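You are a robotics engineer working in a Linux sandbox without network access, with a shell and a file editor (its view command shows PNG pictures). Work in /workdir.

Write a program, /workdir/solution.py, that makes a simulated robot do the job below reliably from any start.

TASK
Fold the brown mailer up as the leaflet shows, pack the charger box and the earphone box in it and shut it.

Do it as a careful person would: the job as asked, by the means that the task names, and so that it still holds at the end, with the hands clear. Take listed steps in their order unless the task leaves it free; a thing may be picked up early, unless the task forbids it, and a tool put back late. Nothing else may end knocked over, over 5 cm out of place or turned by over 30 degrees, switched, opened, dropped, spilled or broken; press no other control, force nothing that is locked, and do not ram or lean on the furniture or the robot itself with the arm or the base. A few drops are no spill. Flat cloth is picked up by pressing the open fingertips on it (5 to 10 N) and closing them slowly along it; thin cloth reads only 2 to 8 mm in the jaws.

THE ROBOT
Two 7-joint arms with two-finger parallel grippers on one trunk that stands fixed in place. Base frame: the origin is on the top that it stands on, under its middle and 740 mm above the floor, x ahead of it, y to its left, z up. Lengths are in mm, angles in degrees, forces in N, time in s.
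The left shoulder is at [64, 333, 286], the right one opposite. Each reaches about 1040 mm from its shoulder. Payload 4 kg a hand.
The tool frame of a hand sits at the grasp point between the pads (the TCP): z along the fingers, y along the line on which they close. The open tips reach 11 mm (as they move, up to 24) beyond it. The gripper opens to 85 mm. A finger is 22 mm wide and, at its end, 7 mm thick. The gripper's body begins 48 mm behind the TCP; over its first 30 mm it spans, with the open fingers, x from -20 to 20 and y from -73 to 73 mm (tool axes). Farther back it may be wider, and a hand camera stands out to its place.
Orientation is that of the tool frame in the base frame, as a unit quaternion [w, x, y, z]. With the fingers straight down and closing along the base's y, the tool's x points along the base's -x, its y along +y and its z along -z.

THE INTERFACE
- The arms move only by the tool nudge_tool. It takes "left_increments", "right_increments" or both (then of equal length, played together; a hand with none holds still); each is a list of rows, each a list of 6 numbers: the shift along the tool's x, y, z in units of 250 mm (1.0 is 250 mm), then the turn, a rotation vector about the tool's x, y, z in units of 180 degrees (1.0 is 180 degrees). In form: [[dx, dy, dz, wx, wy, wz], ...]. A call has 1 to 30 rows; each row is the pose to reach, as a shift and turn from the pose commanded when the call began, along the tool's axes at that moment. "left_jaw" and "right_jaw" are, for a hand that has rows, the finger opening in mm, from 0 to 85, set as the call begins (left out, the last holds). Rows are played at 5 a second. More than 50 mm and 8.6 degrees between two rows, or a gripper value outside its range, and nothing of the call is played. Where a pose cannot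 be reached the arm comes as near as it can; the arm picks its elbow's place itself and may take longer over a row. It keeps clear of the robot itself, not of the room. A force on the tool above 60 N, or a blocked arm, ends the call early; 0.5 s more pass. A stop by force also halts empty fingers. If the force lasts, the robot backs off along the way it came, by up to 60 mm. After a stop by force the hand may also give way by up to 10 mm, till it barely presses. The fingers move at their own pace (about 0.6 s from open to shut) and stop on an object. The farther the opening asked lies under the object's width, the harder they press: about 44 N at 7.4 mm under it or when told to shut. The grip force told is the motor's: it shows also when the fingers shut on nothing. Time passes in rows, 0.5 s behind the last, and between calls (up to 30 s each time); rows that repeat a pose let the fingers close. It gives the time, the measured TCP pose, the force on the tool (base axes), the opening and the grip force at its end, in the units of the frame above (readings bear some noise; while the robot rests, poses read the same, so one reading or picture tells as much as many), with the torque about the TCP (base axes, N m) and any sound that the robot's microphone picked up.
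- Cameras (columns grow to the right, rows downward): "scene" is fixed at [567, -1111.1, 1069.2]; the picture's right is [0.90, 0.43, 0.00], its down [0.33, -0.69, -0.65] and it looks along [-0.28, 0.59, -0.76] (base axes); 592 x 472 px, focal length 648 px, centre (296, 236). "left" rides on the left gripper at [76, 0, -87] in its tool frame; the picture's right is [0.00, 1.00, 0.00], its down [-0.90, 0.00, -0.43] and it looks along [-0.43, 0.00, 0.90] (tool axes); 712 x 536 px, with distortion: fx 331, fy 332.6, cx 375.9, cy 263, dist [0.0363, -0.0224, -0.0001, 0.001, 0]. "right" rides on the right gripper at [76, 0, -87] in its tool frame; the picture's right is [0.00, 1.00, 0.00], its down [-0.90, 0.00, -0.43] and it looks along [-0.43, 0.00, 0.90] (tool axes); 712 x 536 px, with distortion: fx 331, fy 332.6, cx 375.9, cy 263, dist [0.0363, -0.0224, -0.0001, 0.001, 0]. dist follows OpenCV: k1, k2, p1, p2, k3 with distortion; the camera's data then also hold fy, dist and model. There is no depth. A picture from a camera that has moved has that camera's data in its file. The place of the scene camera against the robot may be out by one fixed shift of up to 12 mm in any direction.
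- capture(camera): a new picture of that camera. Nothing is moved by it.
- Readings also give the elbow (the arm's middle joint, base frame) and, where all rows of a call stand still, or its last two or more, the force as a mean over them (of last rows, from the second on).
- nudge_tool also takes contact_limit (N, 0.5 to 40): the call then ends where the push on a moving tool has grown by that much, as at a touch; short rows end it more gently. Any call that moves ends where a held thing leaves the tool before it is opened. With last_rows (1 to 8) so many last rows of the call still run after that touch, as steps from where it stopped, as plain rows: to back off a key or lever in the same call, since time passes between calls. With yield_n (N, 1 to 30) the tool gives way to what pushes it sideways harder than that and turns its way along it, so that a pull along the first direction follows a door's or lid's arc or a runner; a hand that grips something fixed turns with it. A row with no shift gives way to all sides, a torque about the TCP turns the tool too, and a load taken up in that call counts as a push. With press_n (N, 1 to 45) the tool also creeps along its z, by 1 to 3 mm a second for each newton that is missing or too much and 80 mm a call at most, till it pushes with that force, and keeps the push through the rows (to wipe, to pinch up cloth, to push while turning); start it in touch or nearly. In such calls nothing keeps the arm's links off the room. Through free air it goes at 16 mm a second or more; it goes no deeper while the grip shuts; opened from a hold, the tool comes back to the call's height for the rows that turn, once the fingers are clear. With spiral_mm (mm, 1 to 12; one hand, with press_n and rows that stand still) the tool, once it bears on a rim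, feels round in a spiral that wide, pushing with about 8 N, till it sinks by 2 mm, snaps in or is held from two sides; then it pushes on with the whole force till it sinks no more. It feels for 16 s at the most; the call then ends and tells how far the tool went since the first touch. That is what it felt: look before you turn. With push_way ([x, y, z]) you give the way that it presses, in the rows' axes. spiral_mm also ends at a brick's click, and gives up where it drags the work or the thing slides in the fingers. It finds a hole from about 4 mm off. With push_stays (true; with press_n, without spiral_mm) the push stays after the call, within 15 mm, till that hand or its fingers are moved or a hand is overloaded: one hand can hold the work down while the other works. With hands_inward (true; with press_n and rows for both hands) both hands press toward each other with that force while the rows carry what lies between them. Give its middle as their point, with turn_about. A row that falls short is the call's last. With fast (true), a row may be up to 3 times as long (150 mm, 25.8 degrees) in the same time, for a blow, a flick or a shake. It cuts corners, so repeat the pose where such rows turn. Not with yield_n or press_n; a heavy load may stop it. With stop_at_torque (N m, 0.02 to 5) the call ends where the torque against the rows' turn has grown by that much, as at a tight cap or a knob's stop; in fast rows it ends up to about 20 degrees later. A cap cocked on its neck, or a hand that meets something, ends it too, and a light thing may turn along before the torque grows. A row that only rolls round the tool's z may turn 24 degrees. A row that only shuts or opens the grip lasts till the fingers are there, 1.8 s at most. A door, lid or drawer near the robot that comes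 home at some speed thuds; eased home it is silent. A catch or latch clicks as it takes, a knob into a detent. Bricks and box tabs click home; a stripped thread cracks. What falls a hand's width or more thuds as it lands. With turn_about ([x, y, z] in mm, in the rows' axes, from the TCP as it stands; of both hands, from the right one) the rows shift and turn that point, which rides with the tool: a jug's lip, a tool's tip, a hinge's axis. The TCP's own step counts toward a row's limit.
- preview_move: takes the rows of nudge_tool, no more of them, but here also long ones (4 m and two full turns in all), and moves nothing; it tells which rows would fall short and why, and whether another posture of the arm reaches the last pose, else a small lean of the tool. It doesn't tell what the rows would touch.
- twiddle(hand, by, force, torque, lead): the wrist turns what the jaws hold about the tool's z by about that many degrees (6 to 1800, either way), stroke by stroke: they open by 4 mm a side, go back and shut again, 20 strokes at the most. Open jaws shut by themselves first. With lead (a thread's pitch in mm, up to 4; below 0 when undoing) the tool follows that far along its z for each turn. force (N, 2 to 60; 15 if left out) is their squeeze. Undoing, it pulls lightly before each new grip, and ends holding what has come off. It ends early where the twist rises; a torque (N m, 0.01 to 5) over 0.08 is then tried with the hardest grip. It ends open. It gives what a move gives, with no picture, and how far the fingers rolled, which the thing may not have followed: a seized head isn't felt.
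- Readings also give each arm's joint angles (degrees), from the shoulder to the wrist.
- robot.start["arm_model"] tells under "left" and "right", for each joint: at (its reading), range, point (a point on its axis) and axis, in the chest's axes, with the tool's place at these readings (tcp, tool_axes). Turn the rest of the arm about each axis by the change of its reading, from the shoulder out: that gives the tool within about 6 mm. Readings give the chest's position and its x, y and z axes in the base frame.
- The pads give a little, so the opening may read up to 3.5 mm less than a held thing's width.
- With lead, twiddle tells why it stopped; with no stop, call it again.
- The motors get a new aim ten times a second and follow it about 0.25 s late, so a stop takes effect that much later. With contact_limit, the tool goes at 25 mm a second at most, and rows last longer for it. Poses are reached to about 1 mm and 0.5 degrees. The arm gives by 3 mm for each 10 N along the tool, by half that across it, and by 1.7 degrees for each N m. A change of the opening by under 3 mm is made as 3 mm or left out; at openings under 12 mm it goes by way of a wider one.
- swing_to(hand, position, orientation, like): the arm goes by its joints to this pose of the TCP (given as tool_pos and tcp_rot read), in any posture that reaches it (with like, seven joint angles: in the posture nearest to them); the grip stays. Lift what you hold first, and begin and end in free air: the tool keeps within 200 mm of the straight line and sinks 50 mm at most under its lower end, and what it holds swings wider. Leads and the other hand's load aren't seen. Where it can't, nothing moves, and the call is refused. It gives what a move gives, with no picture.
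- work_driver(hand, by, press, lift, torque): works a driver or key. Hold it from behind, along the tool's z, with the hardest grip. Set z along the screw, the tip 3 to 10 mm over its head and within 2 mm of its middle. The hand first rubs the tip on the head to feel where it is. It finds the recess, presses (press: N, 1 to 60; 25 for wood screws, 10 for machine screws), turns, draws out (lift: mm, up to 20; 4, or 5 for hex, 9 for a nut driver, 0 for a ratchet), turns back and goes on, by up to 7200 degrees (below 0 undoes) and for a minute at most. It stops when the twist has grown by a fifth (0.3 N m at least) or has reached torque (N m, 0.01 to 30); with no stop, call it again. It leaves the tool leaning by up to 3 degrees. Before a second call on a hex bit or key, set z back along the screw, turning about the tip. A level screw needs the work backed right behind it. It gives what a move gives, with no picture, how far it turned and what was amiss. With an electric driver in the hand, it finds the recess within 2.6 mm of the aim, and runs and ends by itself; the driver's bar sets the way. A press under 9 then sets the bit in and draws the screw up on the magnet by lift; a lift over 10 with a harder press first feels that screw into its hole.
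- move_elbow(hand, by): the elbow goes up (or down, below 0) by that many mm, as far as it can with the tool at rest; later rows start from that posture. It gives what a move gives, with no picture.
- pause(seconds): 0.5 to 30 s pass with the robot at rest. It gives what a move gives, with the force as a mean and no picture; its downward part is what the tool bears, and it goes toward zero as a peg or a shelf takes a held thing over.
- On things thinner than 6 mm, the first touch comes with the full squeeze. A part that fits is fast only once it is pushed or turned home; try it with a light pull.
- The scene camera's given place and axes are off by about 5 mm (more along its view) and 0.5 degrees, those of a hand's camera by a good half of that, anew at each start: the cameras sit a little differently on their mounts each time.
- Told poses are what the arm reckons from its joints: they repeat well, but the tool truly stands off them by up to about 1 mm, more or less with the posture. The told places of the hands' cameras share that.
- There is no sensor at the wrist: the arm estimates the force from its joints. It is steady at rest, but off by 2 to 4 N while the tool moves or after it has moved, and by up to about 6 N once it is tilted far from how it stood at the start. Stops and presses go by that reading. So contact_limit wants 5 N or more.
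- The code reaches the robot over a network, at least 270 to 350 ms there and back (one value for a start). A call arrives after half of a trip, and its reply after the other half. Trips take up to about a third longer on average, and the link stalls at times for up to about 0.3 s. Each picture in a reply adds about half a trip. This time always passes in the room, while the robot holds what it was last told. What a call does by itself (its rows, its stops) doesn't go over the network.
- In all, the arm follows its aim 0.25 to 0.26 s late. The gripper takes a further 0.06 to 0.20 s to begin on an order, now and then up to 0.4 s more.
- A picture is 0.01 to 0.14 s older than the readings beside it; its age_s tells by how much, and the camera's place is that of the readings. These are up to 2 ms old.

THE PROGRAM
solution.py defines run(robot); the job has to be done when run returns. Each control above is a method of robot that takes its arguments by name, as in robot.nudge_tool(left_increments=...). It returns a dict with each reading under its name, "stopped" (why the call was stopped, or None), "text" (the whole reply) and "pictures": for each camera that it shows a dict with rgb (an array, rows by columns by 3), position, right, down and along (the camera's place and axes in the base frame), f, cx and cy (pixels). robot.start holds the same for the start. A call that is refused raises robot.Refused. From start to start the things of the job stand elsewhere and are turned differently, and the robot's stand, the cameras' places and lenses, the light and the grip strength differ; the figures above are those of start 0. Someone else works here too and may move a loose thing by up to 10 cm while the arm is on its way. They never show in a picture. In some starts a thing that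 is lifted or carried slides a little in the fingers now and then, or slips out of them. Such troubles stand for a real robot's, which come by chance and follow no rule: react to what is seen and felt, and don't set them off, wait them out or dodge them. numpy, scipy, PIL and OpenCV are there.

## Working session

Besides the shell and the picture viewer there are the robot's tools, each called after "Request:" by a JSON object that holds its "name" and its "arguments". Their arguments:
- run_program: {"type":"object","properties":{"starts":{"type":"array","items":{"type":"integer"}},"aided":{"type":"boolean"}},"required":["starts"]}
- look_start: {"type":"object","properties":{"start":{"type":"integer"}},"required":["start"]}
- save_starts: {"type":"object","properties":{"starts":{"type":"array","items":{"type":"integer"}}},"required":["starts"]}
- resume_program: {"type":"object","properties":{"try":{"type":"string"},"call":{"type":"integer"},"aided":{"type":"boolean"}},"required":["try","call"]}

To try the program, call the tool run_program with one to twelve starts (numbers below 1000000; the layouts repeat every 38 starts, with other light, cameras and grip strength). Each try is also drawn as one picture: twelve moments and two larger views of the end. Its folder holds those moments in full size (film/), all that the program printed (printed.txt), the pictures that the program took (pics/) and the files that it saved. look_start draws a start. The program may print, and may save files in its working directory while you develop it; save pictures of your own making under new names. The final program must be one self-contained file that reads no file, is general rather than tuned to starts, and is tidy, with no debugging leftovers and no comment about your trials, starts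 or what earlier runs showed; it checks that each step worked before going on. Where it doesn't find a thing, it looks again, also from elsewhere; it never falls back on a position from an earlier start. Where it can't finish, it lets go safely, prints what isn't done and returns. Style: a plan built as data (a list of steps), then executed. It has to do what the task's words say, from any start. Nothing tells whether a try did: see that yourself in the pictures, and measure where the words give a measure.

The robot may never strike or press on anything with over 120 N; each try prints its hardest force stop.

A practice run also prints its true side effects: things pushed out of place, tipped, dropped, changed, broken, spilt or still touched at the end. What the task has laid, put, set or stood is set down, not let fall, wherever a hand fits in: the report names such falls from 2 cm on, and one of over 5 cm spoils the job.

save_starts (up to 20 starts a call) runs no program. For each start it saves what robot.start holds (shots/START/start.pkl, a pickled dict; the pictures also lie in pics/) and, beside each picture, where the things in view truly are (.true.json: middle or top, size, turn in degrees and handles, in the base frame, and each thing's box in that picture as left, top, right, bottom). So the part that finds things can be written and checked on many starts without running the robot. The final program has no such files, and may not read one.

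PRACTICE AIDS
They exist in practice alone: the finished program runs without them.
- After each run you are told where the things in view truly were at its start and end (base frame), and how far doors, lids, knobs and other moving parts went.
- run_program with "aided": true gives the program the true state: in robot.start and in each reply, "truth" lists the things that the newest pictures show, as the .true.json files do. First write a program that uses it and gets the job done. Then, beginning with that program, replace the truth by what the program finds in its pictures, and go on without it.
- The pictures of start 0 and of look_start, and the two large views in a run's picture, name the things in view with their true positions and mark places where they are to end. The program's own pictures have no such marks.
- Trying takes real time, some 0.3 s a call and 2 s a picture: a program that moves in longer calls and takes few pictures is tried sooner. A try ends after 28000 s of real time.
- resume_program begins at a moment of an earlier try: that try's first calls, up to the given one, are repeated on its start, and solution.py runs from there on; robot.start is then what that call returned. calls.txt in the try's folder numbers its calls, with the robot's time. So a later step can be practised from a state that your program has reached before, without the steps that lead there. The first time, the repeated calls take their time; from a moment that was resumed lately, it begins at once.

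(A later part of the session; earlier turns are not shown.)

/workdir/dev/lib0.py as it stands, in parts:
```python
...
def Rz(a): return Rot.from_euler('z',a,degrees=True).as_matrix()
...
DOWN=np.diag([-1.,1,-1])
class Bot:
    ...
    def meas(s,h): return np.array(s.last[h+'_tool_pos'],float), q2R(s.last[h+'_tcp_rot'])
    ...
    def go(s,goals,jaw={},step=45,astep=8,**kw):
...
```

```bash
cd /workdir; python3 -c "
import cv2,numpy as np
i=[cv2.imread(f'runs/003_start18/pics/00{k}_right.png') for k in (2,5,7,9)]
cv2.imwrite('/tmp/a.png',np.vstack([np.hstack(i[:2]),np.hstack(i[2:])]))"
```

```text
(no output)
```

View /tmp/a.png

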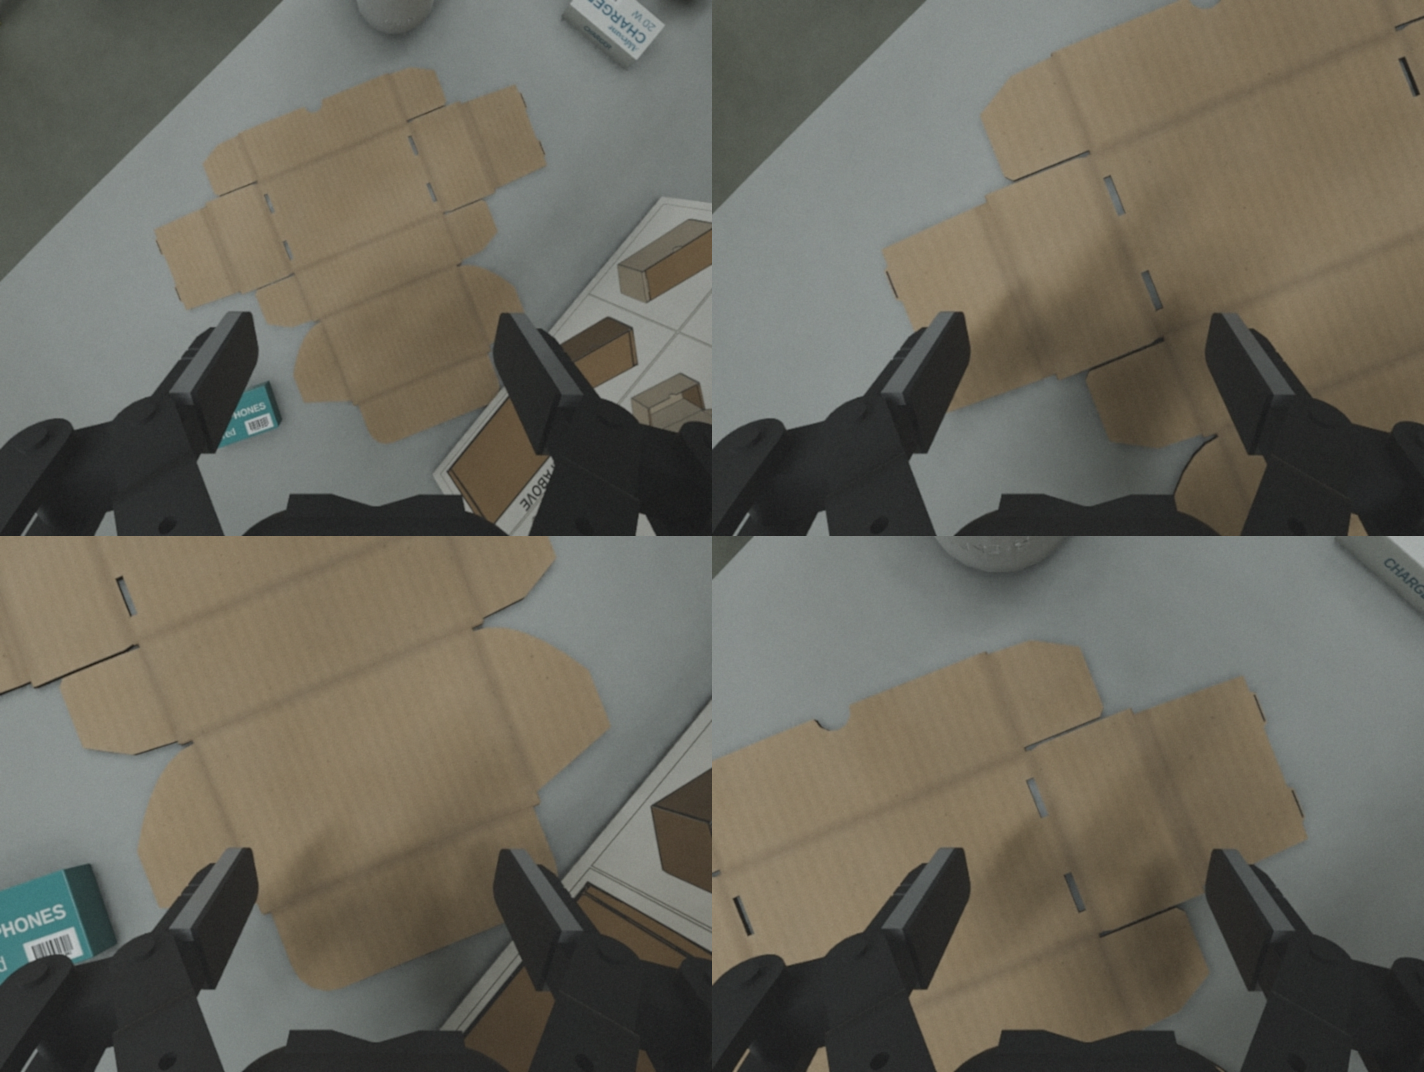

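View /workdir/runs/003_start18/film.png

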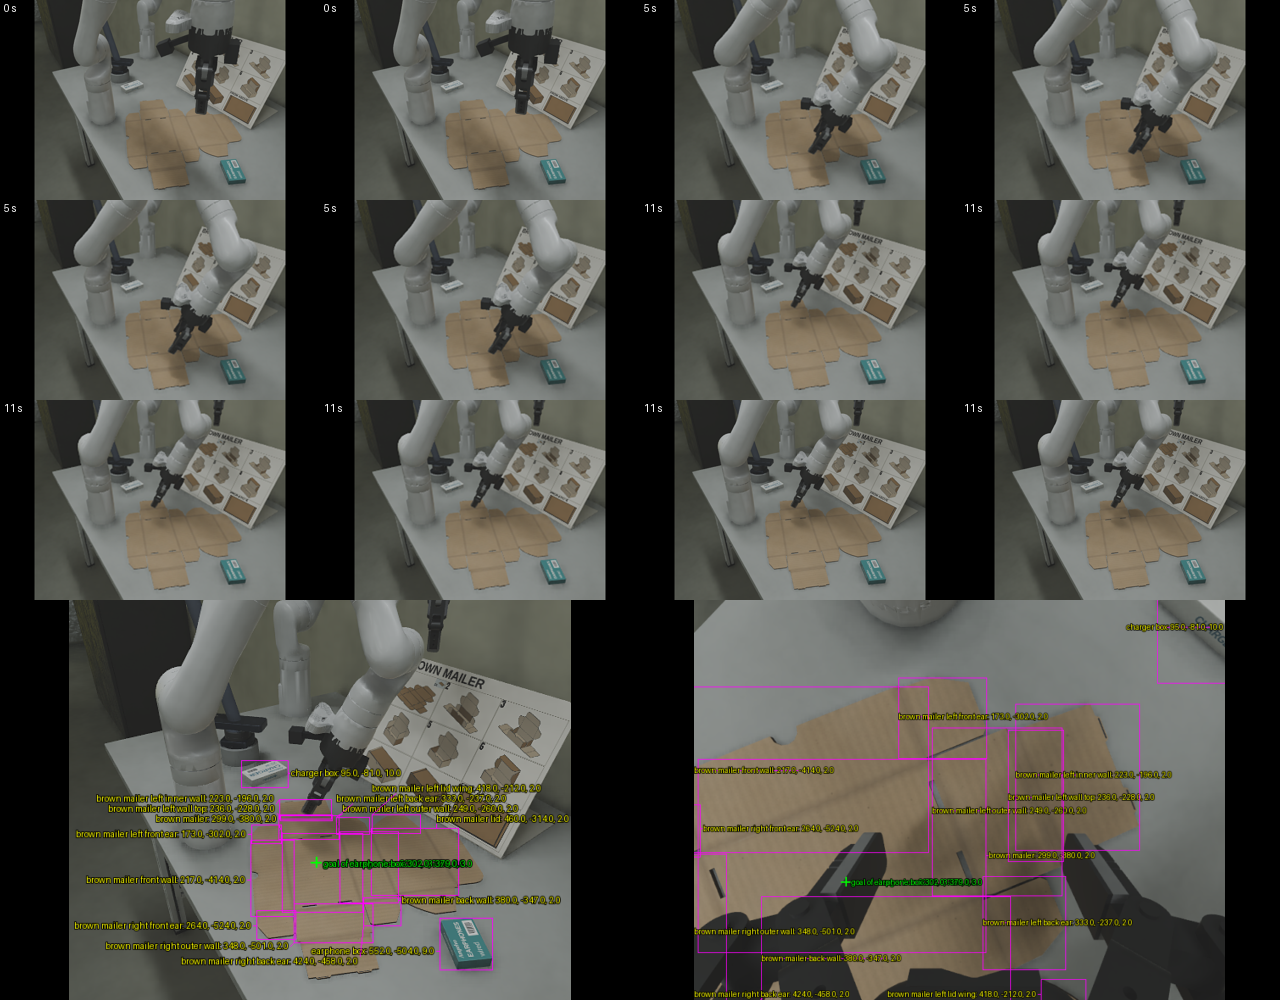

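```bash
cd /workdir; cat > dev/vis0.py <<'EOF'
import numpy as np, cv2, json
def loadpic(path):
    d=json.load(open(path[:-4]+'.json')); d={k:(np.array(v) if isinstance(v,list) else v) for k,v in d.items()}
    d['rgb']=cv2.imread(path)[:,:,::-1].copy(); return d
def project(c,P):
    d=P-c['position']; z=d@c['along']; x=d@c['right']/z; y=d@c['down']/z
    if 'dist' in c:
        k1,k2,p1,p2,k3=c['dist']; r2=np.minimum(x*x+y*y,2.2); g=1+k1*r2+k2*r2*r2+k3*r2**3
        x,y=x*g+2*p1*x*y+p2*(r2+2*x*x), y*g+p1*(r2+2*y*y)+2*p2*x*y
    return np.stack([c['cx']+c['f']*x,c['cy']+c.get('fy',c['f'])*y],-1),z
def ortho(c,org,ex,ey,xr,yr,res):
    X,Y=np.meshgrid(np.arange(*xr,res),np.arange(yr[1],yr[0],-res))
    P=org+X[...,None]*ex+Y[...,None]*ey
    uv,z=project(c,P); uv[z<1]=-10
    return cv2.remap(c['rgb'],uv[...,0].astype('f4'),uv[...,1].astype('f4'),cv2.INTER_CUBIC)
EOF
python3 -c "
import sys; sys.path.insert(0,'dev')
from vis0 import *
a=np.radians(-67.7); ex=np.array([np.cos(a),np.sin(a),0]); ey=np.array([-np.sin(a),np.cos(a),0])
o=np.array([298.6,-380.2,3])
c=loadpic('runs/003_start18/pics/002_right.png')
im=ortho(c,o,ex,ey,(-250,250),(-140,300),0.4)[:,:,::-1].copy()
im=cv2.convertScaleAbs(im,alpha=1.5)
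for x in range(-240,250,20):
    cv2.line(im,(int((x+250)/.4),0),(int((x+250)/.4),1100),(255,0,0) if x%100==0 else (160,160,160),1) if x%100==0 else None; cv2.putText(im,str(x),(int((x+250)/.4)-12,12),0,.35,(0,0,255))
for y in range(-120,300,20):
    cv2.line(im,(0,int((300-y)/.4)),(1250,int((300-y)/.4)),(255,0,0),1) if y%100==0 else None; cv2.putText(im,str(y),(0,int((300-y)/.4)+4),0,.35,(0,0,255))
cv2.imwrite('/tmp/a.png',im)
c=loadpic('shots/34/pics/000_scene.png')
import json
for s in (13,21,23,29,7,10,18,22,24):
  for h in ('left','right'):
    t=[x for x in json.load(open(f'shots/{s}/pics/000_{h}.true.json'))['things'] if x['name']=='mailer leaflet']
    if t: print(s,h,t[0].get('box'))
"
```

```text
13 left [-15, 209, 343, 556]
13 right [393, 259, 770, 564]
21 left [80, 217, 547, 531]
21 right [519, 156, 769, 504]
23 left [-15, 192, 497, 564]
23 right [449, 116, 768, 455]
29 left [-13, 109, 689, 421]
29 right [572, 153, 769, 382]
7 left [99, 182, 514, 564]
7 right [558, 219, 770, 564]
10 left [131, -36, 701, 562]
10 right [450, 103, 767, 564]
18 left [233, 12, 746, 501]
18 right [604, 174, 769, 453]
22 left [187, -37, 633, 497]
22 right [671, 197, 770, 350]
24 left [201, -37, 765, 467]
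24 right [666, 217, 770, 375]
```

View /tmp/a.png

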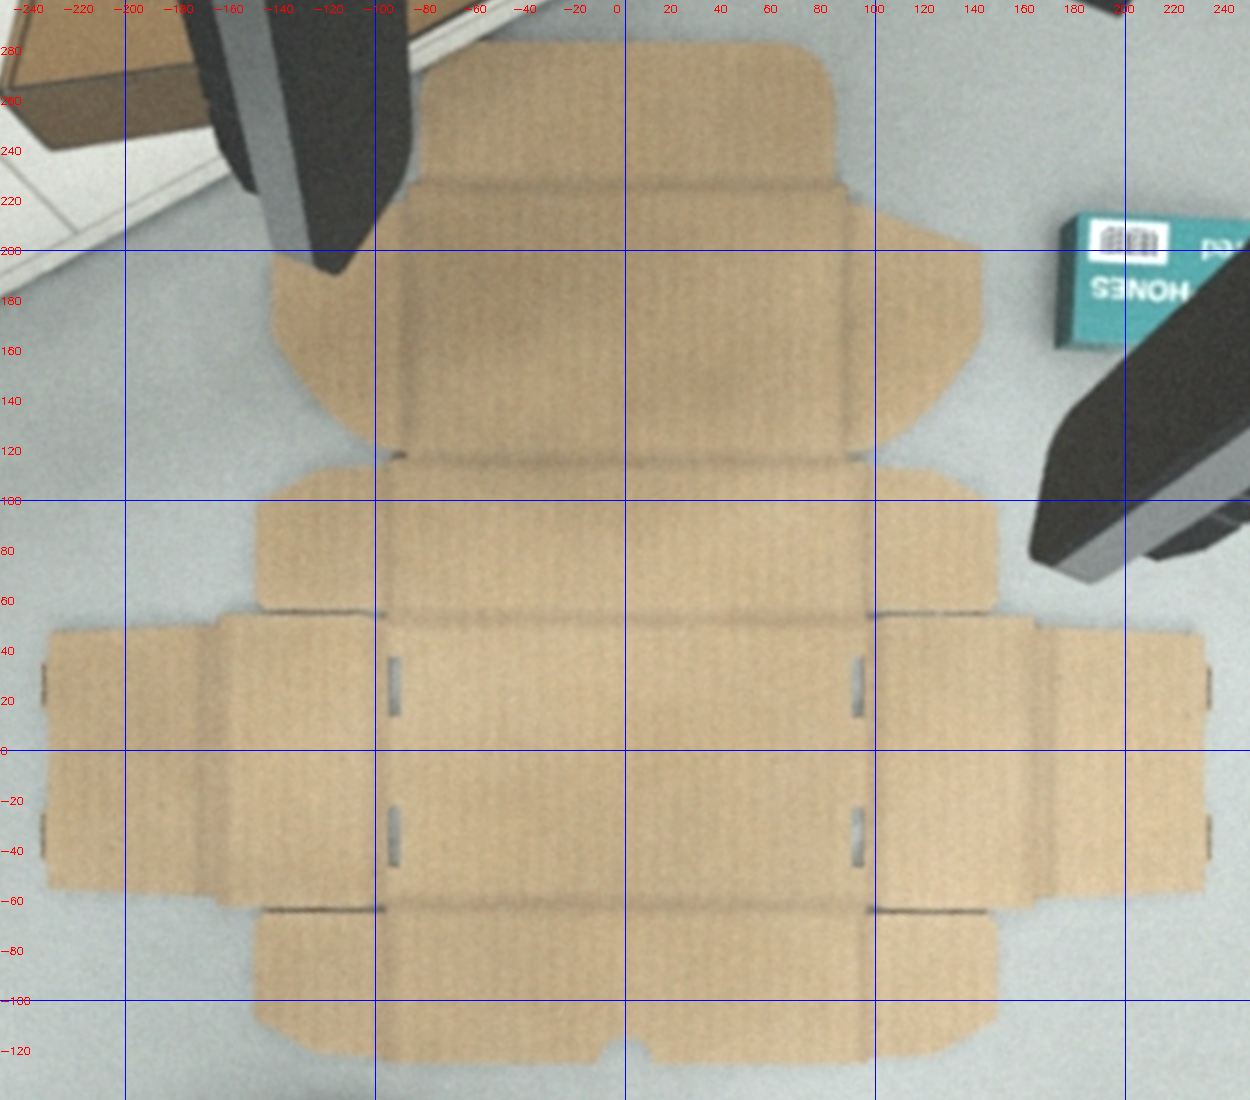

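View /workdir/shots/18/pics/000_left.png

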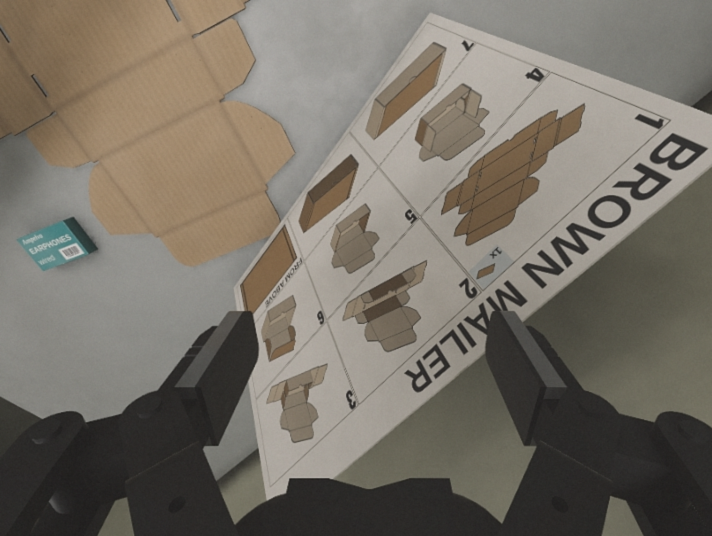

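```bash
cd /workdir; cat >> dev/lib0.py <<'EOF'
SH={'right inner wall':'Ri','right wall top':'Rt','right outer wall':'Ro','right front ear':'Rfe','right back ear':'Rbe','right lid wing':'Rw','left inner wall':'Li','left wall top':'Lt','left outer wall':'Lo','left front ear':'Lfe','left back ear':'Lbe','left lid wing':'Lw','front wall':'F','back wall':'B','lid':'Lid','tuck flap':'T'}
def tstr(r):
    out=[]
    for x in sorted(r.get('truth',[]),key=lambda x:SH.get(x['name'][13:],'')):
        n=x['name']
        if n=='brown mailer': out.append('M%s y%s t%s'%([int(v) for v in x['centre']],x['yaw'],x['tilt']))
        elif n[13:] in SH and abs(x['now'])>=1: out.append('%s=%d'%(SH[n[13:]],x['now']))
    return ' '.join(out)
def frame(r):
    m=[x for x in r['truth'] if x['name']=='brown mailer'][0]
    c=np.array(m['centre'],float); c[2]=0
    return c,Rz(m['yaw'])
TIP=24.
def tool(xdir,lean=0,leandir=None):
    """tool straight down with its x along the heading xdir; its body leans by lean toward the heading leandir"""
    R=Rz(xdir+180)@DOWN
    if lean: R=Rot.from_rotvec(np.radians(lean)*(Rz(leandir)@[0,1,0])).as_matrix()@R
    return R
EOF
cat > dev/e2.py <<'EOF'
def run(robot):
    b=Bot(robot); c,M=frame(robot.start); c=np.array([298.6,-380.2,0]); yaw=-67.7; M=Rz(yaw)
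    def P(u,v,z,R,tip=(0,0,TIP)): return (c+M@[u,v,z]-R@np.array(tip),R)
    def log(t,h='right'):
        p,R=b.meas(h); print(t,M.T@(p+R@[0,0,TIP]-c),'F',M.T@b.last[h+'_contact_force'],tstr(b.last),b.last.get('sound',''))
    RL=tool(yaw+180,20,yaw+180); RR=tool(180)
    RR=tool(yaw-90)
    b.go({'left':[(b.cmd['left'][0]+[-150,0,0],b.cmd['left'][1]),P(-40,0,200,RL),P(-40,0,20,RL)],'right':[P(245,0,150,RR),P(245,0,15,RR)]},jaw={'left':0,'right':0})
    log('pre'); log('preL','left')
    b.go({'left':P(-40,0,-8,RL)},step=3,contact_limit=10); log('L','left')
    b.go({'left':b.cmd['left']}); log('L','left')
    b.go({'right':P(245,0,-8,RR)},step=2,contact_limit=5); log('touch')
    p,R=b.meas('right'); z0=(p+R@[0,0,TIP])[2]
    print(b.last['text'][:300])
    for dz in (-1,0,1,2,3):
        b.go({'right':P(245,0,z0+dz,RR)}); log('z%d'%dz)
    b.go({'right':P(245,0,z0+1.2,RR)})
    for u in (240,238,237,236,235,234,233):
        b.go({'right':P(u,0,z0+1.2,RR)}); log('u%d'%u)
    robot.capture(camera='scene')
    for z in (4,8,12,18,25,35):
        b.go({'right':P(233-z*z/124,0,z0+z,RR)},step=3); log('z%d'%z)
    robot.capture(camera='scene')
EOF
cat dev/lib0.py dev/e2.py > solution.py
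```

```text
(no output)
```

Request:
{"name": "run_program", "arguments": {"starts": [18], "aided": true}}

```text
start 18: the program ran to its end; ended at 32 s after 25 calls; force stops 0; side effects: ml box is still touched; picture: runs/004_start18/film.png
truly, at the start (base frame, mm): brown mailer middle [299.0, -380.0, 2.0], turned -68.0 degrees; charger box middle [95.0, -81.0, 10.0], turned -129.0 degrees; brown mailer inside top [302.0, -379.0, 3.0], turned -68.0 degrees; earphone box middle [552.0, -504.0, 9.0], turned 109.0 degrees; mailer leaflet middle [519.0, -75.0, 133.0], turned -39.0 degrees; brown mailer right inner wall middle [374.0, -565.0, 2.0], turned to -0.0 degrees (shut 90.0, open 0.0); brown mailer right wall top middle [361.0, -533.0, 2.0], turned to -0.0 degrees (shut 90.0, open 0.0); brown mailer right outer wall middle [348.0, -501.0, 2.0], turned to 0.0 degrees (shut 90.0, open 0.0); brown mailer right back ear middle [424.0, -458.0, 2.0], turned to -0.0 degrees (shut 90.0, open 0.0); brown mailer right lid wing middle [502.0, -416.0, 2.0], turned to 0.0 degrees (shut 90.0, open 0.0); brown mailer right front ear middle [264.0, -524.0, 2.0], turned to 0.0 degrees (shut 90.0, open 0.0); brown mailer left lid wing middle [418.0, -212.0, 2.0], turned to 0.0 degrees (shut 90.0, open 0.0); brown mailer left back ear middle [333.0, -237.0, 2.0], turned to 0.0 degrees (shut 90.0, open 0.0); brown mailer back wall middle [380.0, -347.0, 2.0], turned to -0.0 degrees (shut 90.0, open 0.0); brown mailer tuck flap middle [536.0, -283.0, 2.0], turned to -0.0 degrees (shut 90.0, open 0.0); brown mailer lid middle [460.0, -314.0, 2.0], turned to -0.0 degrees (shut 90.0, open 0.0)
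truly, at the end (base frame, mm): brown mailer middle [298.0, -380.0, 2.0], turned -68.0 degrees; charger box middle [95.0, -81.0, 10.0], turned -129.0 degrees; brown mailer inside top [302.0, -379.0, 3.0], turned -68.0 degrees; earphone box middle [552.0, -504.0, 9.0], turned 109.0 degrees; brown mailer right inner wall middle [374.0, -564.0, 2.0], turned to -0.0 degrees (shut 90.0, open 0.0); brown mailer right wall top middle [361.0, -533.0, 2.0], turned to -0.0 degrees (shut 90.0, open 0.0); brown mailer left outer wall middle [249.0, -260.0, 2.0], turned to 0.0 degrees (shut 90.0, open 0.0); brown mailer front wall middle [217.0, -414.0, 2.0], turned to 0.0 degrees (shut 90.0, open 0.0); brown mailer back wall middle [380.0, -347.0, 2.0], turned to -0.0 degrees (shut 90.0, open 0.0); brown mailer right outer wall middle [348.0, -501.0, 2.0], turned to 0.0 degrees (shut 90.0, open 0.0); brown mailer left front ear middle [173.0, -302.0, 2.0], turned to 0.0 degrees (shut 90.0, open 0.0); brown mailer left back ear middle [333.0, -236.0, 2.0], turned to 0.0 degrees (shut 90.0, open 0.0); brown mailer left wall top middle [236.0, -228.0, 2.0], turned to -0.0 degrees (shut 90.0, open 0.0); brown mailer right front ear middle [264.0, -524.0, 2.0], turned to -0.0 degrees (shut 90.0, open 0.0); brown mailer right back ear middle [424.0, -458.0, 2.0], turned to 0.0 degrees (shut 90.0, open 0.0); brown mailer left inner wall middle [223.0, -196.0, 2.0], turned to -0.0 degrees (shut 90.0, open 0.0)
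truly, parts that move: brown mailer right inner wall turns from 90 (shut) to 0 (open) degrees: -0 at the start, -0 to -0 on the way, -0 at the end; brown mailer right wall top turns from 90 (shut) to 0 (open) degrees: -0 at the start, -0 to -0 on the way, -0 at the end; brown mailer right outer wall turns from 90 (shut) to 0 (open) degrees: 0 at the start, 0 to 0 on the way, 0 at the end; brown mailer right back ear turns from 90 (shut) to 0 (open) degrees: -0 at the start, -0 to -0 on the way, 0 at the end; brown mailer right lid wing turns from 90 (shut) to 0 (open) degrees: 0 at the start, 0 to 0 on the way, 0 at the end; brown mailer right front ear turns from 90 (shut) to 0 (open) degrees: 0 at the start, 0 to 0 on the way, -0 at the end; brown mailer left lid wing turns from 90 (shut) to 0 (open) degrees: 0 at the start, 0 to 0 on the way, 0 at the end; brown mailer left back ear turns from 90 (shut) to 0 (open) degrees: 0 at the start, 0 to 0 on the way, 0 at the end
pre [244.7  -0.2  14.8] F [-1.5  0.2 -0.8] M[299, -380, 2] y-68.0 t0 
preL [-40.    0.3  20.2] F [ 0.4 -0.5 -0.2] M[299, -380, 2] y-68.0 t0 
STOP stopped in row 9 (left hand): the force on the tool changed by as much as was asked; the commanded pose now lies on the row's line, as far along as the tool got
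L [-39.7  -0.1   7.4] F [ 1.  -1.   0.7] M[299, -381, 2] y-68.0 t0 
L [-40.    0.2   7.4] F [ 0.9 -1.1  0.7] M[299, -381, 2] y-68.0 t0 
STOP stopped in row 10 (right hand): the force on the tool changed by as much as was asked; the commanded pose now lies on the row's line, as far along as the tool got
touch [245.2  -0.1  -0.3] F [-0.4 -0.6  1.8] M[299, -381, 2] y-68.0 t0 
time_s: 10.6
left_tool_pos: [280.7, -335.4, 29.9]
left_tcp_rot: [0.144, 0.549, 0.817, -0.097]
left_contact_force: [-0.4, -1.1, 0.0]
left_torque: [0.12, -0.09, -0.06]
left_finger_gap: 0.0
left_grasp_force: 33.1
left_joint angles: [55.7, 62.0, -34.9, 71.5, 51.1, 40.5, 142.5]
left_elbow: [273.0, 27.9, 
z-1 [245.1  -0.   -0.3] F [-0.9 -0.8  3.8] M[299, -381, 2] y-68.0 t0 
z0 [245.    0.   -0.3] F [-0.6 -0.5  1.7] M[299, -381, 2] y-68.0 t0 
z1 [245.1  -0.1   0.7] F [-1.2 -0.9  0.3] M[299, -381, 2] y-68.0 t0 
z2 [244.9   0.2   1.9] F [-1.6 -0.8 -0.3] M[299, -381, 2] y-68.0 t0 
z3 [244.6   0.1   2.9] F [-0.2 -1.1 -0.1] M[299, -381, 2] y-68.0 t0 
u240 [239.2  -0.2   0.6] F [ 0.8 -0.6  0.5] M[299, -381, 2] y-68.0 t0 
u238 [237.6   0.1   0.8] F [1.  0.4 0.7] M[299, -381, 2] y-68.0 t0 
u237 [236.6  -0.1   0.4] F [ 0.8 -0.2  0.6] M[299, -381, 2] y-68.0 t0 
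u236 [235.7   0.3   1. ] F [1.  0.3 0.1] M[299, -381, 2] y-68.0 t0 
u235 [235.   -0.2   1.8] F [2.3 0.8 1.1] M[299, -381, 2] y-68.0 t0 
u234 [234.6  -0.5   1.8] F [2.9 0.2 2.1] M[299, -381, 2] y-68.0 t0 
u233 [233.9  -0.5   2. ] F [ 2.8 -0.3  3.3] M[298, -380, 2] y-68.0 t0 
z4 [232.2  -0.6   2.5] F [ 0.6 -0.2  0.4] M[298, -380, 2] y-68.0 t0 
z8 [232.2  -0.5   7.1] F [-0.7 -1.  -2.2] M[298, -380, 2] y-68.0 t0 
z12 [231.5  -0.7  11.7] F [ 0.   0.3 -1.1] M[298, -380, 2] y-68.0 t0 
z18 [229.5  -0.1  17.5] F [0.2 0.  0.3] M[298, -380, 2] y-68.0 t0 
z25 [227.8  -0.6  24.9] F [ 0.5 -0.4 -0.1] M[298, -380, 2] y-68.0 t0 
z35 [223.   -0.5  34.4] F [-1.9  0.6 -1. ] M[298, -380, 2] y-68.0 t0
```

```bash
cd /workdir; cat > dev/e2.py <<'EOF'
def run(robot):
    b=Bot(robot); c=np.array([298.6,-380.2,0]); yaw=-67.7; M=Rz(yaw)
    def P(u,v,z,R,tip=(0,0,TIP)): return (c+M@[u,v,z]-R@np.array(tip),R)
    def log(t,h='right',tip=(0,0,TIP)):
        p,R=b.meas(h); print(t,M.T@(p+R@tip-c),'F',M.T@b.last[h+'_contact_force'],tstr(b.last),b.last.get('sound',''))
    RL=tool(yaw+180,20,yaw+180)
    RR=tool(yaw+180)
    RR=tool(yaw)
    b.go({'left':[(b.cmd['left'][0]+[-150,0,0],b.cmd['left'][1]),P(-40,0,200,RL),P(-40,0,15,RL),P(-40,0,10,RL)],'right':[P(250,0,150,RR),P(250,0,15,RR)]},jaw={'left':0,'right':0})
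    b.go({'left':P(-40,0,2,RL)},step=3); log('L','left')
    b.go({'right':P(250,0,0.8,RR)},step=5); log('low')
    for u in (243,241,240,239,238):
        b.go({'right':P(u,0,0.8,RR)}); log('u%d'%u)
    for z in (3,6,12,18,25,35):
        b.go({'right':P(238-z*z/124,0,z,RR)},step=3); log('z%d'%z)
    robot.capture(camera='scene')
    b.go({'right':[P(270,0,35,RR),P(270,0,80,RR)]}); log('off')
    RR=tool(yaw-90,12,yaw)
    tip=(0,-30,20)
    if (RR@[0,1,0])@M[:,0]>0: tip=(0,30,20)
    b.go({'right':[P(240,0,80,RR,tip),P(240,0,10,RR,tip)]},jaw={'right':60}); log('pre',tip=tip)
    b.go({'right':P(240,0,-8,RR,tip)},step=2,contact_limit=5); log('touch',tip=tip)
    p,R=b.meas('right'); z0=(p+R@tip)[2]
    for u in (240,232,230,229,228,227):
        b.go({'right':P(u,0,z0+.5,RR,tip)}); log('u%d'%u,tip=tip)
    for z in (3,6,12,18,25,35):
        b.go({'right':P(227-z*z/124,0,z0+z,RR,tip)},step=3); log('z%d'%z,tip=tip)
    robot.capture(camera='scene')
EOF
cat dev/lib0.py dev/e2.py > solution.py
```

```text
(no output)
```

Request:
{"name": "run_program", "arguments": {"starts": [18], "aided": true}}

```text
start 18: the program ran to its end; ended at 43 s after 31 calls; force stops 0; side effects: ml box is still touched; picture: runs/005_start18/film.png
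truly, at the start (base frame, mm): brown mailer middle [299.0, -380.0, 2.0], turned -68.0 degrees; charger box middle [95.0, -81.0, 10.0], turned -129.0 degrees; brown mailer inside top [302.0, -379.0, 3.0], turned -68.0 degrees; earphone box middle [552.0, -504.0, 9.0], turned 109.0 degrees; mailer leaflet middle [519.0, -75.0, 133.0], turned -39.0 degrees; brown mailer right inner wall middle [374.0, -565.0, 2.0], turned to -0.0 degrees (shut 90.0, open 0.0); brown mailer right wall top middle [361.0, -533.0, 2.0], turned to -0.0 degrees (shut 90.0, open 0.0); brown mailer right outer wall middle [348.0, -501.0, 2.0], turned to 0.0 degrees (shut 90.0, open 0.0); brown mailer right back ear middle [424.0, -458.0, 2.0], turned to -0.0 degrees (shut 90.0, open 0.0); brown mailer right lid wing middle [502.0, -416.0, 2.0], turned to 0.0 degrees (shut 90.0, open 0.0); brown mailer right front ear middle [264.0, -524.0, 2.0], turned to 0.0 degrees (shut 90.0, open 0.0); brown mailer left lid wing middle [418.0, -212.0, 2.0], turned to 0.0 degrees (shut 90.0, open 0.0); brown mailer left back ear middle [333.0, -237.0, 2.0], turned to 0.0 degrees (shut 90.0, open 0.0); brown mailer back wall middle [380.0, -347.0, 2.0], turned to -0.0 degrees (shut 90.0, open 0.0); brown mailer tuck flap middle [536.0, -283.0, 2.0], turned to -0.0 degrees (shut 90.0, open 0.0); brown mailer lid middle [460.0, -314.0, 2.0], turned to -0.0 degrees (shut 90.0, open 0.0)
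truly, at the end (base frame, mm): brown mailer middle [297.0, -378.0, 2.0], turned -68.0 degrees; charger box middle [95.0, -81.0, 10.0], turned -129.0 degrees; brown mailer inside top [301.0, -376.0, 3.0], turned -68.0 degrees; earphone box middle [552.0, -504.0, 9.0], turned 109.0 degrees; brown mailer right inner wall middle [371.0, -563.0, 2.0], turned to -0.1 degrees (shut 90.0, open 0.0); brown mailer right wall top middle [358.0, -531.0, 2.0], turned to -0.1 degrees (shut 90.0, open 0.0); brown mailer right outer wall middle [345.0, -499.0, 2.0], turned to 0.3 degrees (shut 90.0, open 0.0); brown mailer left outer wall middle [249.0, -257.0, 2.0], turned to 0.0 degrees (shut 90.0, open 0.0); brown mailer front wall middle [216.0, -411.0, 2.0], turned to 0.0 degrees (shut 90.0, open 0.0); brown mailer back wall middle [379.0, -345.0, 2.0], turned to -0.0 degrees (shut 90.0, open 0.0); brown mailer left front ear middle [172.0, -299.0, 2.0], turned to 0.0 degrees (shut 90.0, open 0.0); brown mailer left back ear middle [333.0, -234.0, 2.0], turned to 0.0 degrees (shut 90.0, open 0.0); brown mailer left wall top middle [236.0, -225.0, 2.0], turned to -0.0 degrees (shut 90.0, open 0.0); brown mailer right back ear middle [422.0, -457.0, 2.0], turned to 0.0 degrees (shut 90.0, open 0.0); brown mailer right front ear middle [261.0, -522.0, 2.0], turned to 0.0 degrees (shut 90.0, open 0.0); brown mailer left inner wall middle [223.0, -193.0, 2.0], turned to -0.0 degrees (shut 90.0, open 0.0)
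truly, parts that move: brown mailer right inner wall turns from 90 (shut) to 0 (open) degrees: -0 at the start, -0.2 to 13.4 on the way, -0.1 at the end; brown mailer right wall top turns from 90 (shut) to 0 (open) degrees: -0 at the start, -0.4 to 13.7 on the way, -0.1 at the end; brown mailer right outer wall turns from 90 (shut) to 0 (open) degrees: 0 at the start, 0 to 3.1 on the way, 0.3 at the end; brown mailer right back ear turns from 90 (shut) to 0 (open) degrees: -0 at the start, -0 to -0 on the way, 0 at the end; brown mailer right lid wing turns from 90 (shut) to 0 (open) degrees: 0 at the start, 0 to 0 on the way, 0 at the end; brown mailer right front ear turns from 90 (shut) to 0 (open) degrees: 0 at the start, 0 to 0 on the way, 0 at the end; brown mailer left lid wing turns from 90 (shut) to 0 (open) degrees: 0 at the start, 0 to 0 on the way, 0 at the end; brown mailer left back ear turns from 90 (shut) to 0 (open) degrees: 0 at the start, 0 to 0 on the way, 0 at the end
L [-39.2   0.4   7.1] F [-0.7 -1.   5.5] M[299, -381, 2] y-68.0 t0 
low [249.8  -0.1   1.3] F [-1.  -0.6  0.5] M[299, -381, 2] y-68.0 t0 
u243 [243.1  -0.1   0.7] F [ 0.2 -1.5 -0.3] M[299, -381, 2] y-68.0 t0 
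u241 [241.1   0.4   0.9] F [ 0.6 -0.7 -0.5] M[299, -381, 2] y-68.0 t0 
u240 [241.   -0.4   1.2] F [ 2.3  1.1 -0.9] M[299, -381, 2] y-68.0 t0 
u239 [240.9  -0.6   1.4] F [ 4.6  0.3 -0.8] M[299, -381, 2] y-68.0 t0 
u238 [240.   -0.3   1.9] F [ 3.9 -0.4  0. ] M[298, -380, 2] y-68.0 t0 
z3 [239.8  -0.7   3.7] F [ 3.1 -0.1 -0.3] M[298, -380, 2] y-68.0 t0 Ro=1 
z6 [239.8  -0.7   6.7] F [ 3.3 -0.9 -0.7] M[298, -380, 2] y-68.0 t0 Ro=1 Rt=1 
z12 [238.8  -0.7  12.7] F [ 5.6 -2.3 -0.6] M[298, -380, 2] y-68.0 t0 Ri=2 Ro=2 Rt=3 
z18 [238.1  -0.7  18.8] F [ 4.4  0.1 -0.8] M[298, -380, 2] y-68.0 t0 Ri=4 Ro=3 Rt=5 
z25 [235.9  -0.7  25.9] F [5.8 0.5 0.6] M[298, -380, 2] y-68.0 t0 Ri=8 Ro=3 Rt=8 
z35 [231.1  -0.7  36.2] F [ 5.5 -0.4 -0.2] M[298, -380, 2] y-68.0 t0 Ri=13 Ro=2 Rt=13 
off [269.8  -0.3  80.8] F [-0.8  0.3  0.1] M[298, -380, 2] y-68.0 t0 
pre [240.   -0.1  10.2] F [-0.   0.4  0.3] M[298, -380, 2] y-68.0 t0 
STOP stopped in row 9 (right hand): the force on the tool changed by as much as was asked; the commanded pose now lies on the row's line, as far along as the tool got
touch [240.6  -0.7  -1. ] F [-0.9 -1.4  2.1] M[298, -380, 2] y-68.0 t0 
u240 [239.9   0.2  -0.3] F [-0.1 -1.8  1.2] M[298, -380, 2] y-68.0 t0 
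u232 [230.9   0.8  -0.4] F [ 1.5 -0.7 -0.5] M[298, -380, 2] y-68.0 t0 
u230 [229.1   0.7  -0.2] F [ 1.2 -0.3  0. ] M[298, -380, 2] y-68.0 t0 
u229 [228.1   1.3  -0.4] F [ 0.9 -0.4 -0.5] M[298, -380, 2] y-68.0 t0 
u228 [227.5   0.4  -0.5] F [ 1.3 -0.2  0.1] M[298, -379, 2] y-68.0 t0 
u227 [226.6   0.2  -0.2] F [ 2.4 -0.1  0. ] M[298, -379, 2] y-68.0 t0 
z3 [226.1   0.9   1.9] F [ 0.2 -0.8  0.2] M[297, -378, 2] y-68.0 t0 
z6 [226.3   0.5   4.5] F [-0.5  0.1  0.6] M[297, -378, 2] y-68.0 t0 
z12 [225.4   0.8  11.3] F [-2.3 -0.9 -0.8] M[297, -378, 2] y-68.0 t0 
z18 [223.4   0.5  16.7] F [-0.6 -0.9 -0.9] M[297, -378, 2] y-68.0 t0 
z25 [221.3   0.8  24.4] F [-1.1 -0.6 -0.8] M[297, -378, 2] y-68.0 t0 
z35 [216.    0.9  33.9] F [-0.6 -0.5 -0.9] M[297, -378, 2] y-68.0 t0
```

```bash
cd /workdir; cat > dev/lay.py <<'EOF'
import sys; sys.path.insert(0,'dev')
from vis0 import *
import pickle
T=[]
for s in range(38):
    d=pickle.load(open(f'shots/{s}/start.pkl','rb'))
    res=6.
    im=ortho(d['pictures']['scene'],np.zeros(3),np.array([0,-1.,0]),np.array([1.,0,0]),(-900,900),(-500,850),res)
    for h in('left','right'):
        i2=ortho(d['pictures'][h],np.zeros(3),np.array([0,-1.,0]),np.array([1.,0,0]),(-900,900),(-500,850),res)
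        m=im.sum(2)==0; im[m]=i2[m]
    im=cv2.convertScaleAbs(im[:,:,::-1],alpha=1.4)
    px=lambda x,y:(int((900-y)/res),int((850-x)/res))
    for x,y in((60,330),(60,-330),(0,0)): cv2.circle(im,px(x,y),8,(0,0,255),1)
    for x in (200,400): cv2.line(im,px(x,30),px(x,-30),(255,0,0))
    cv2.putText(im,str(s),(3,15),0,.55,(0,255,255),2); T.append(im)
T+=[T[0]*0]*4
cv2.imwrite('/tmp/a.png',np.vstack([np.hstack(T[i*6:i*6+6]) for i in range(7)]))
EOF
python3 dev/lay.py
```

```text
(no output)
```

View /tmp/a.png

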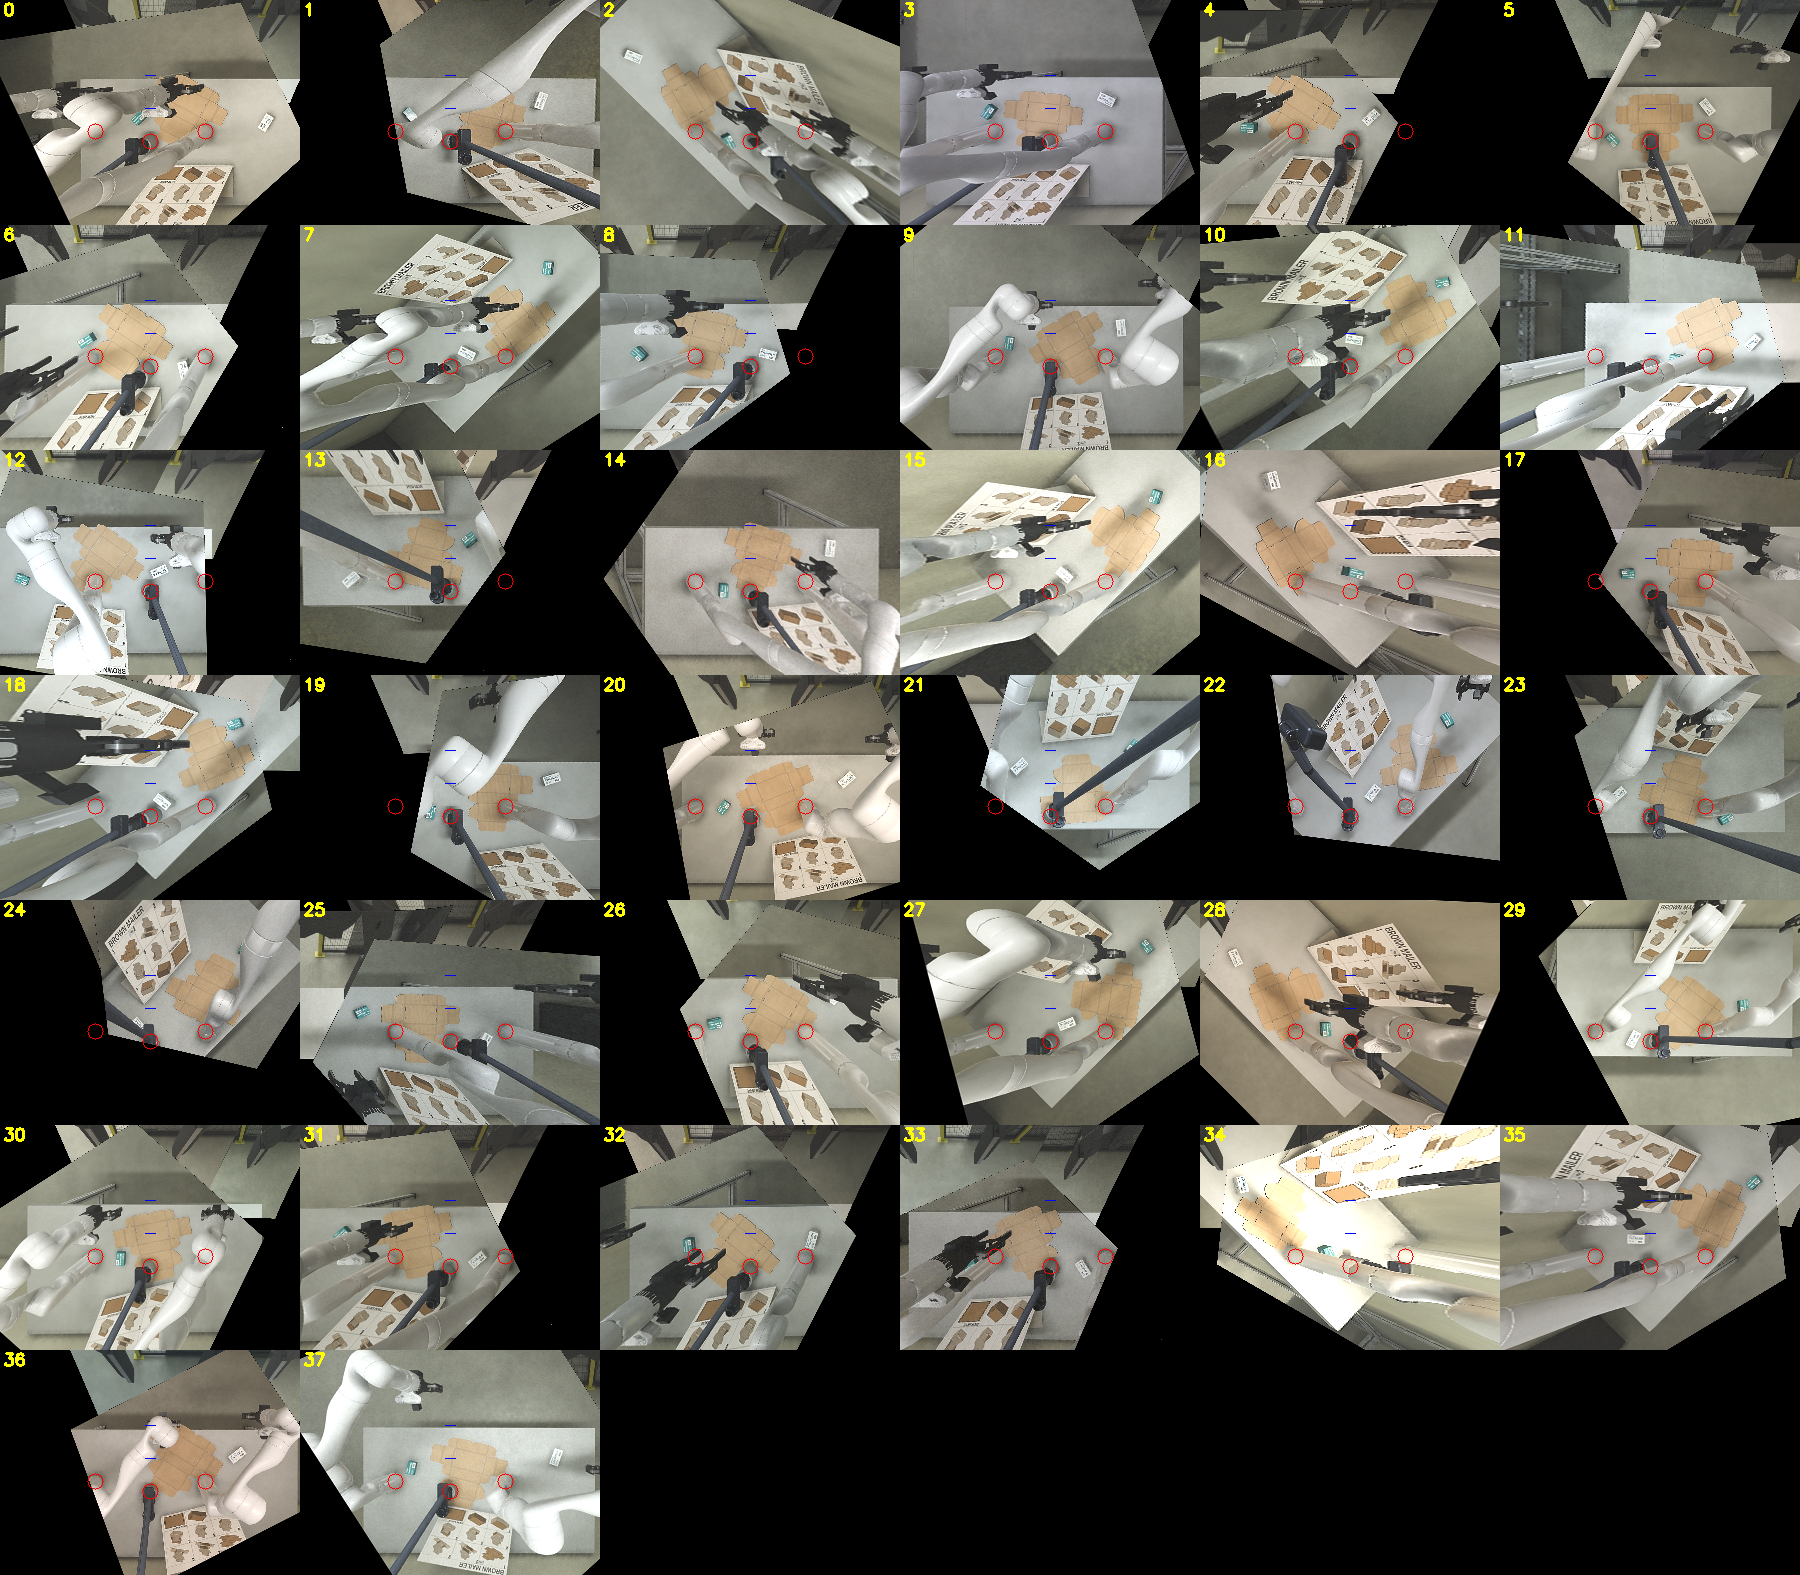

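```bash
cd /workdir; cat > dev/e3.py <<'EOF'
def run(robot):
    b=Bot(robot); c=np.array([298.6,-380.2,0]); yaw=-67.7; M=Rz(yaw)
    def P(u,v,z,R,tip=(0,0,TIP)): return (c+M@[u,v,z]-R@np.array(tip),R)
    def log(t,h='right',tip=(0,0,TIP)):
        p,R=b.meas(h); print(t,M.T@(p+R@tip-c),'F',M.T@b.last[h+'_contact_force'],tstr(b.last),b.last.get('sound',''))
    RL=tool(yaw+180,20,yaw+180)
    RR=tool(yaw)
    V=82
    b.go({'left':[(b.cmd['left'][0]+[-150,0,0],b.cmd['left'][1]),P(-40,70,200,RL),P(-40,70,15,RL),P(-40,70,10,RL)],'right':[P(165,V,150,RR),P(165,V,15,RR)]},jaw={'left':0,'right':0})
    b.go({'left':P(-40,70,-1,RL)},step=3); log('L','left')
    robot.capture(camera='scene')
    b.go({'right':P(165,V,0.8,RR)},step=5)
    b.go({'right':P(153,V,0.8,RR)},step=3); log('low')
    def arc(a):
        t=np.radians(a)
        if a<=30: return P(95+11+47*np.cos(t),V,0.8+50*np.sin(t),RR)
        if a<=90: return P(95+11+50*np.cos(t)+1.5*np.sin(t),V,26+(a-30)/60*15,RR)
        return P(95+11+42*np.cos(t)+1.5*np.sin(t),V,1.5+42*np.sin(t)-1.5*np.cos(t),RR)
    b.go({'right':[arc(a) for a in range(3,31,3)]}); log('30')
    prev=30
    for A in (60,90,110,130,150,170):
        b.go({'right':[arc(a) for a in range(prev,A+1,5)]}); log('at%d'%A)
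        b.go({'right':[arc(a) for a in range(A,max(A-75,14),-5)]}); log('  back')
        b.last=robot.pause(seconds=3); log('  wait')
        prev=max(A-75,15)
    b.last=robot.pause(seconds=20); log('  wait')
EOF
cat dev/lib0.py dev/e3.py > solution.py
```

```text
(no output)
```

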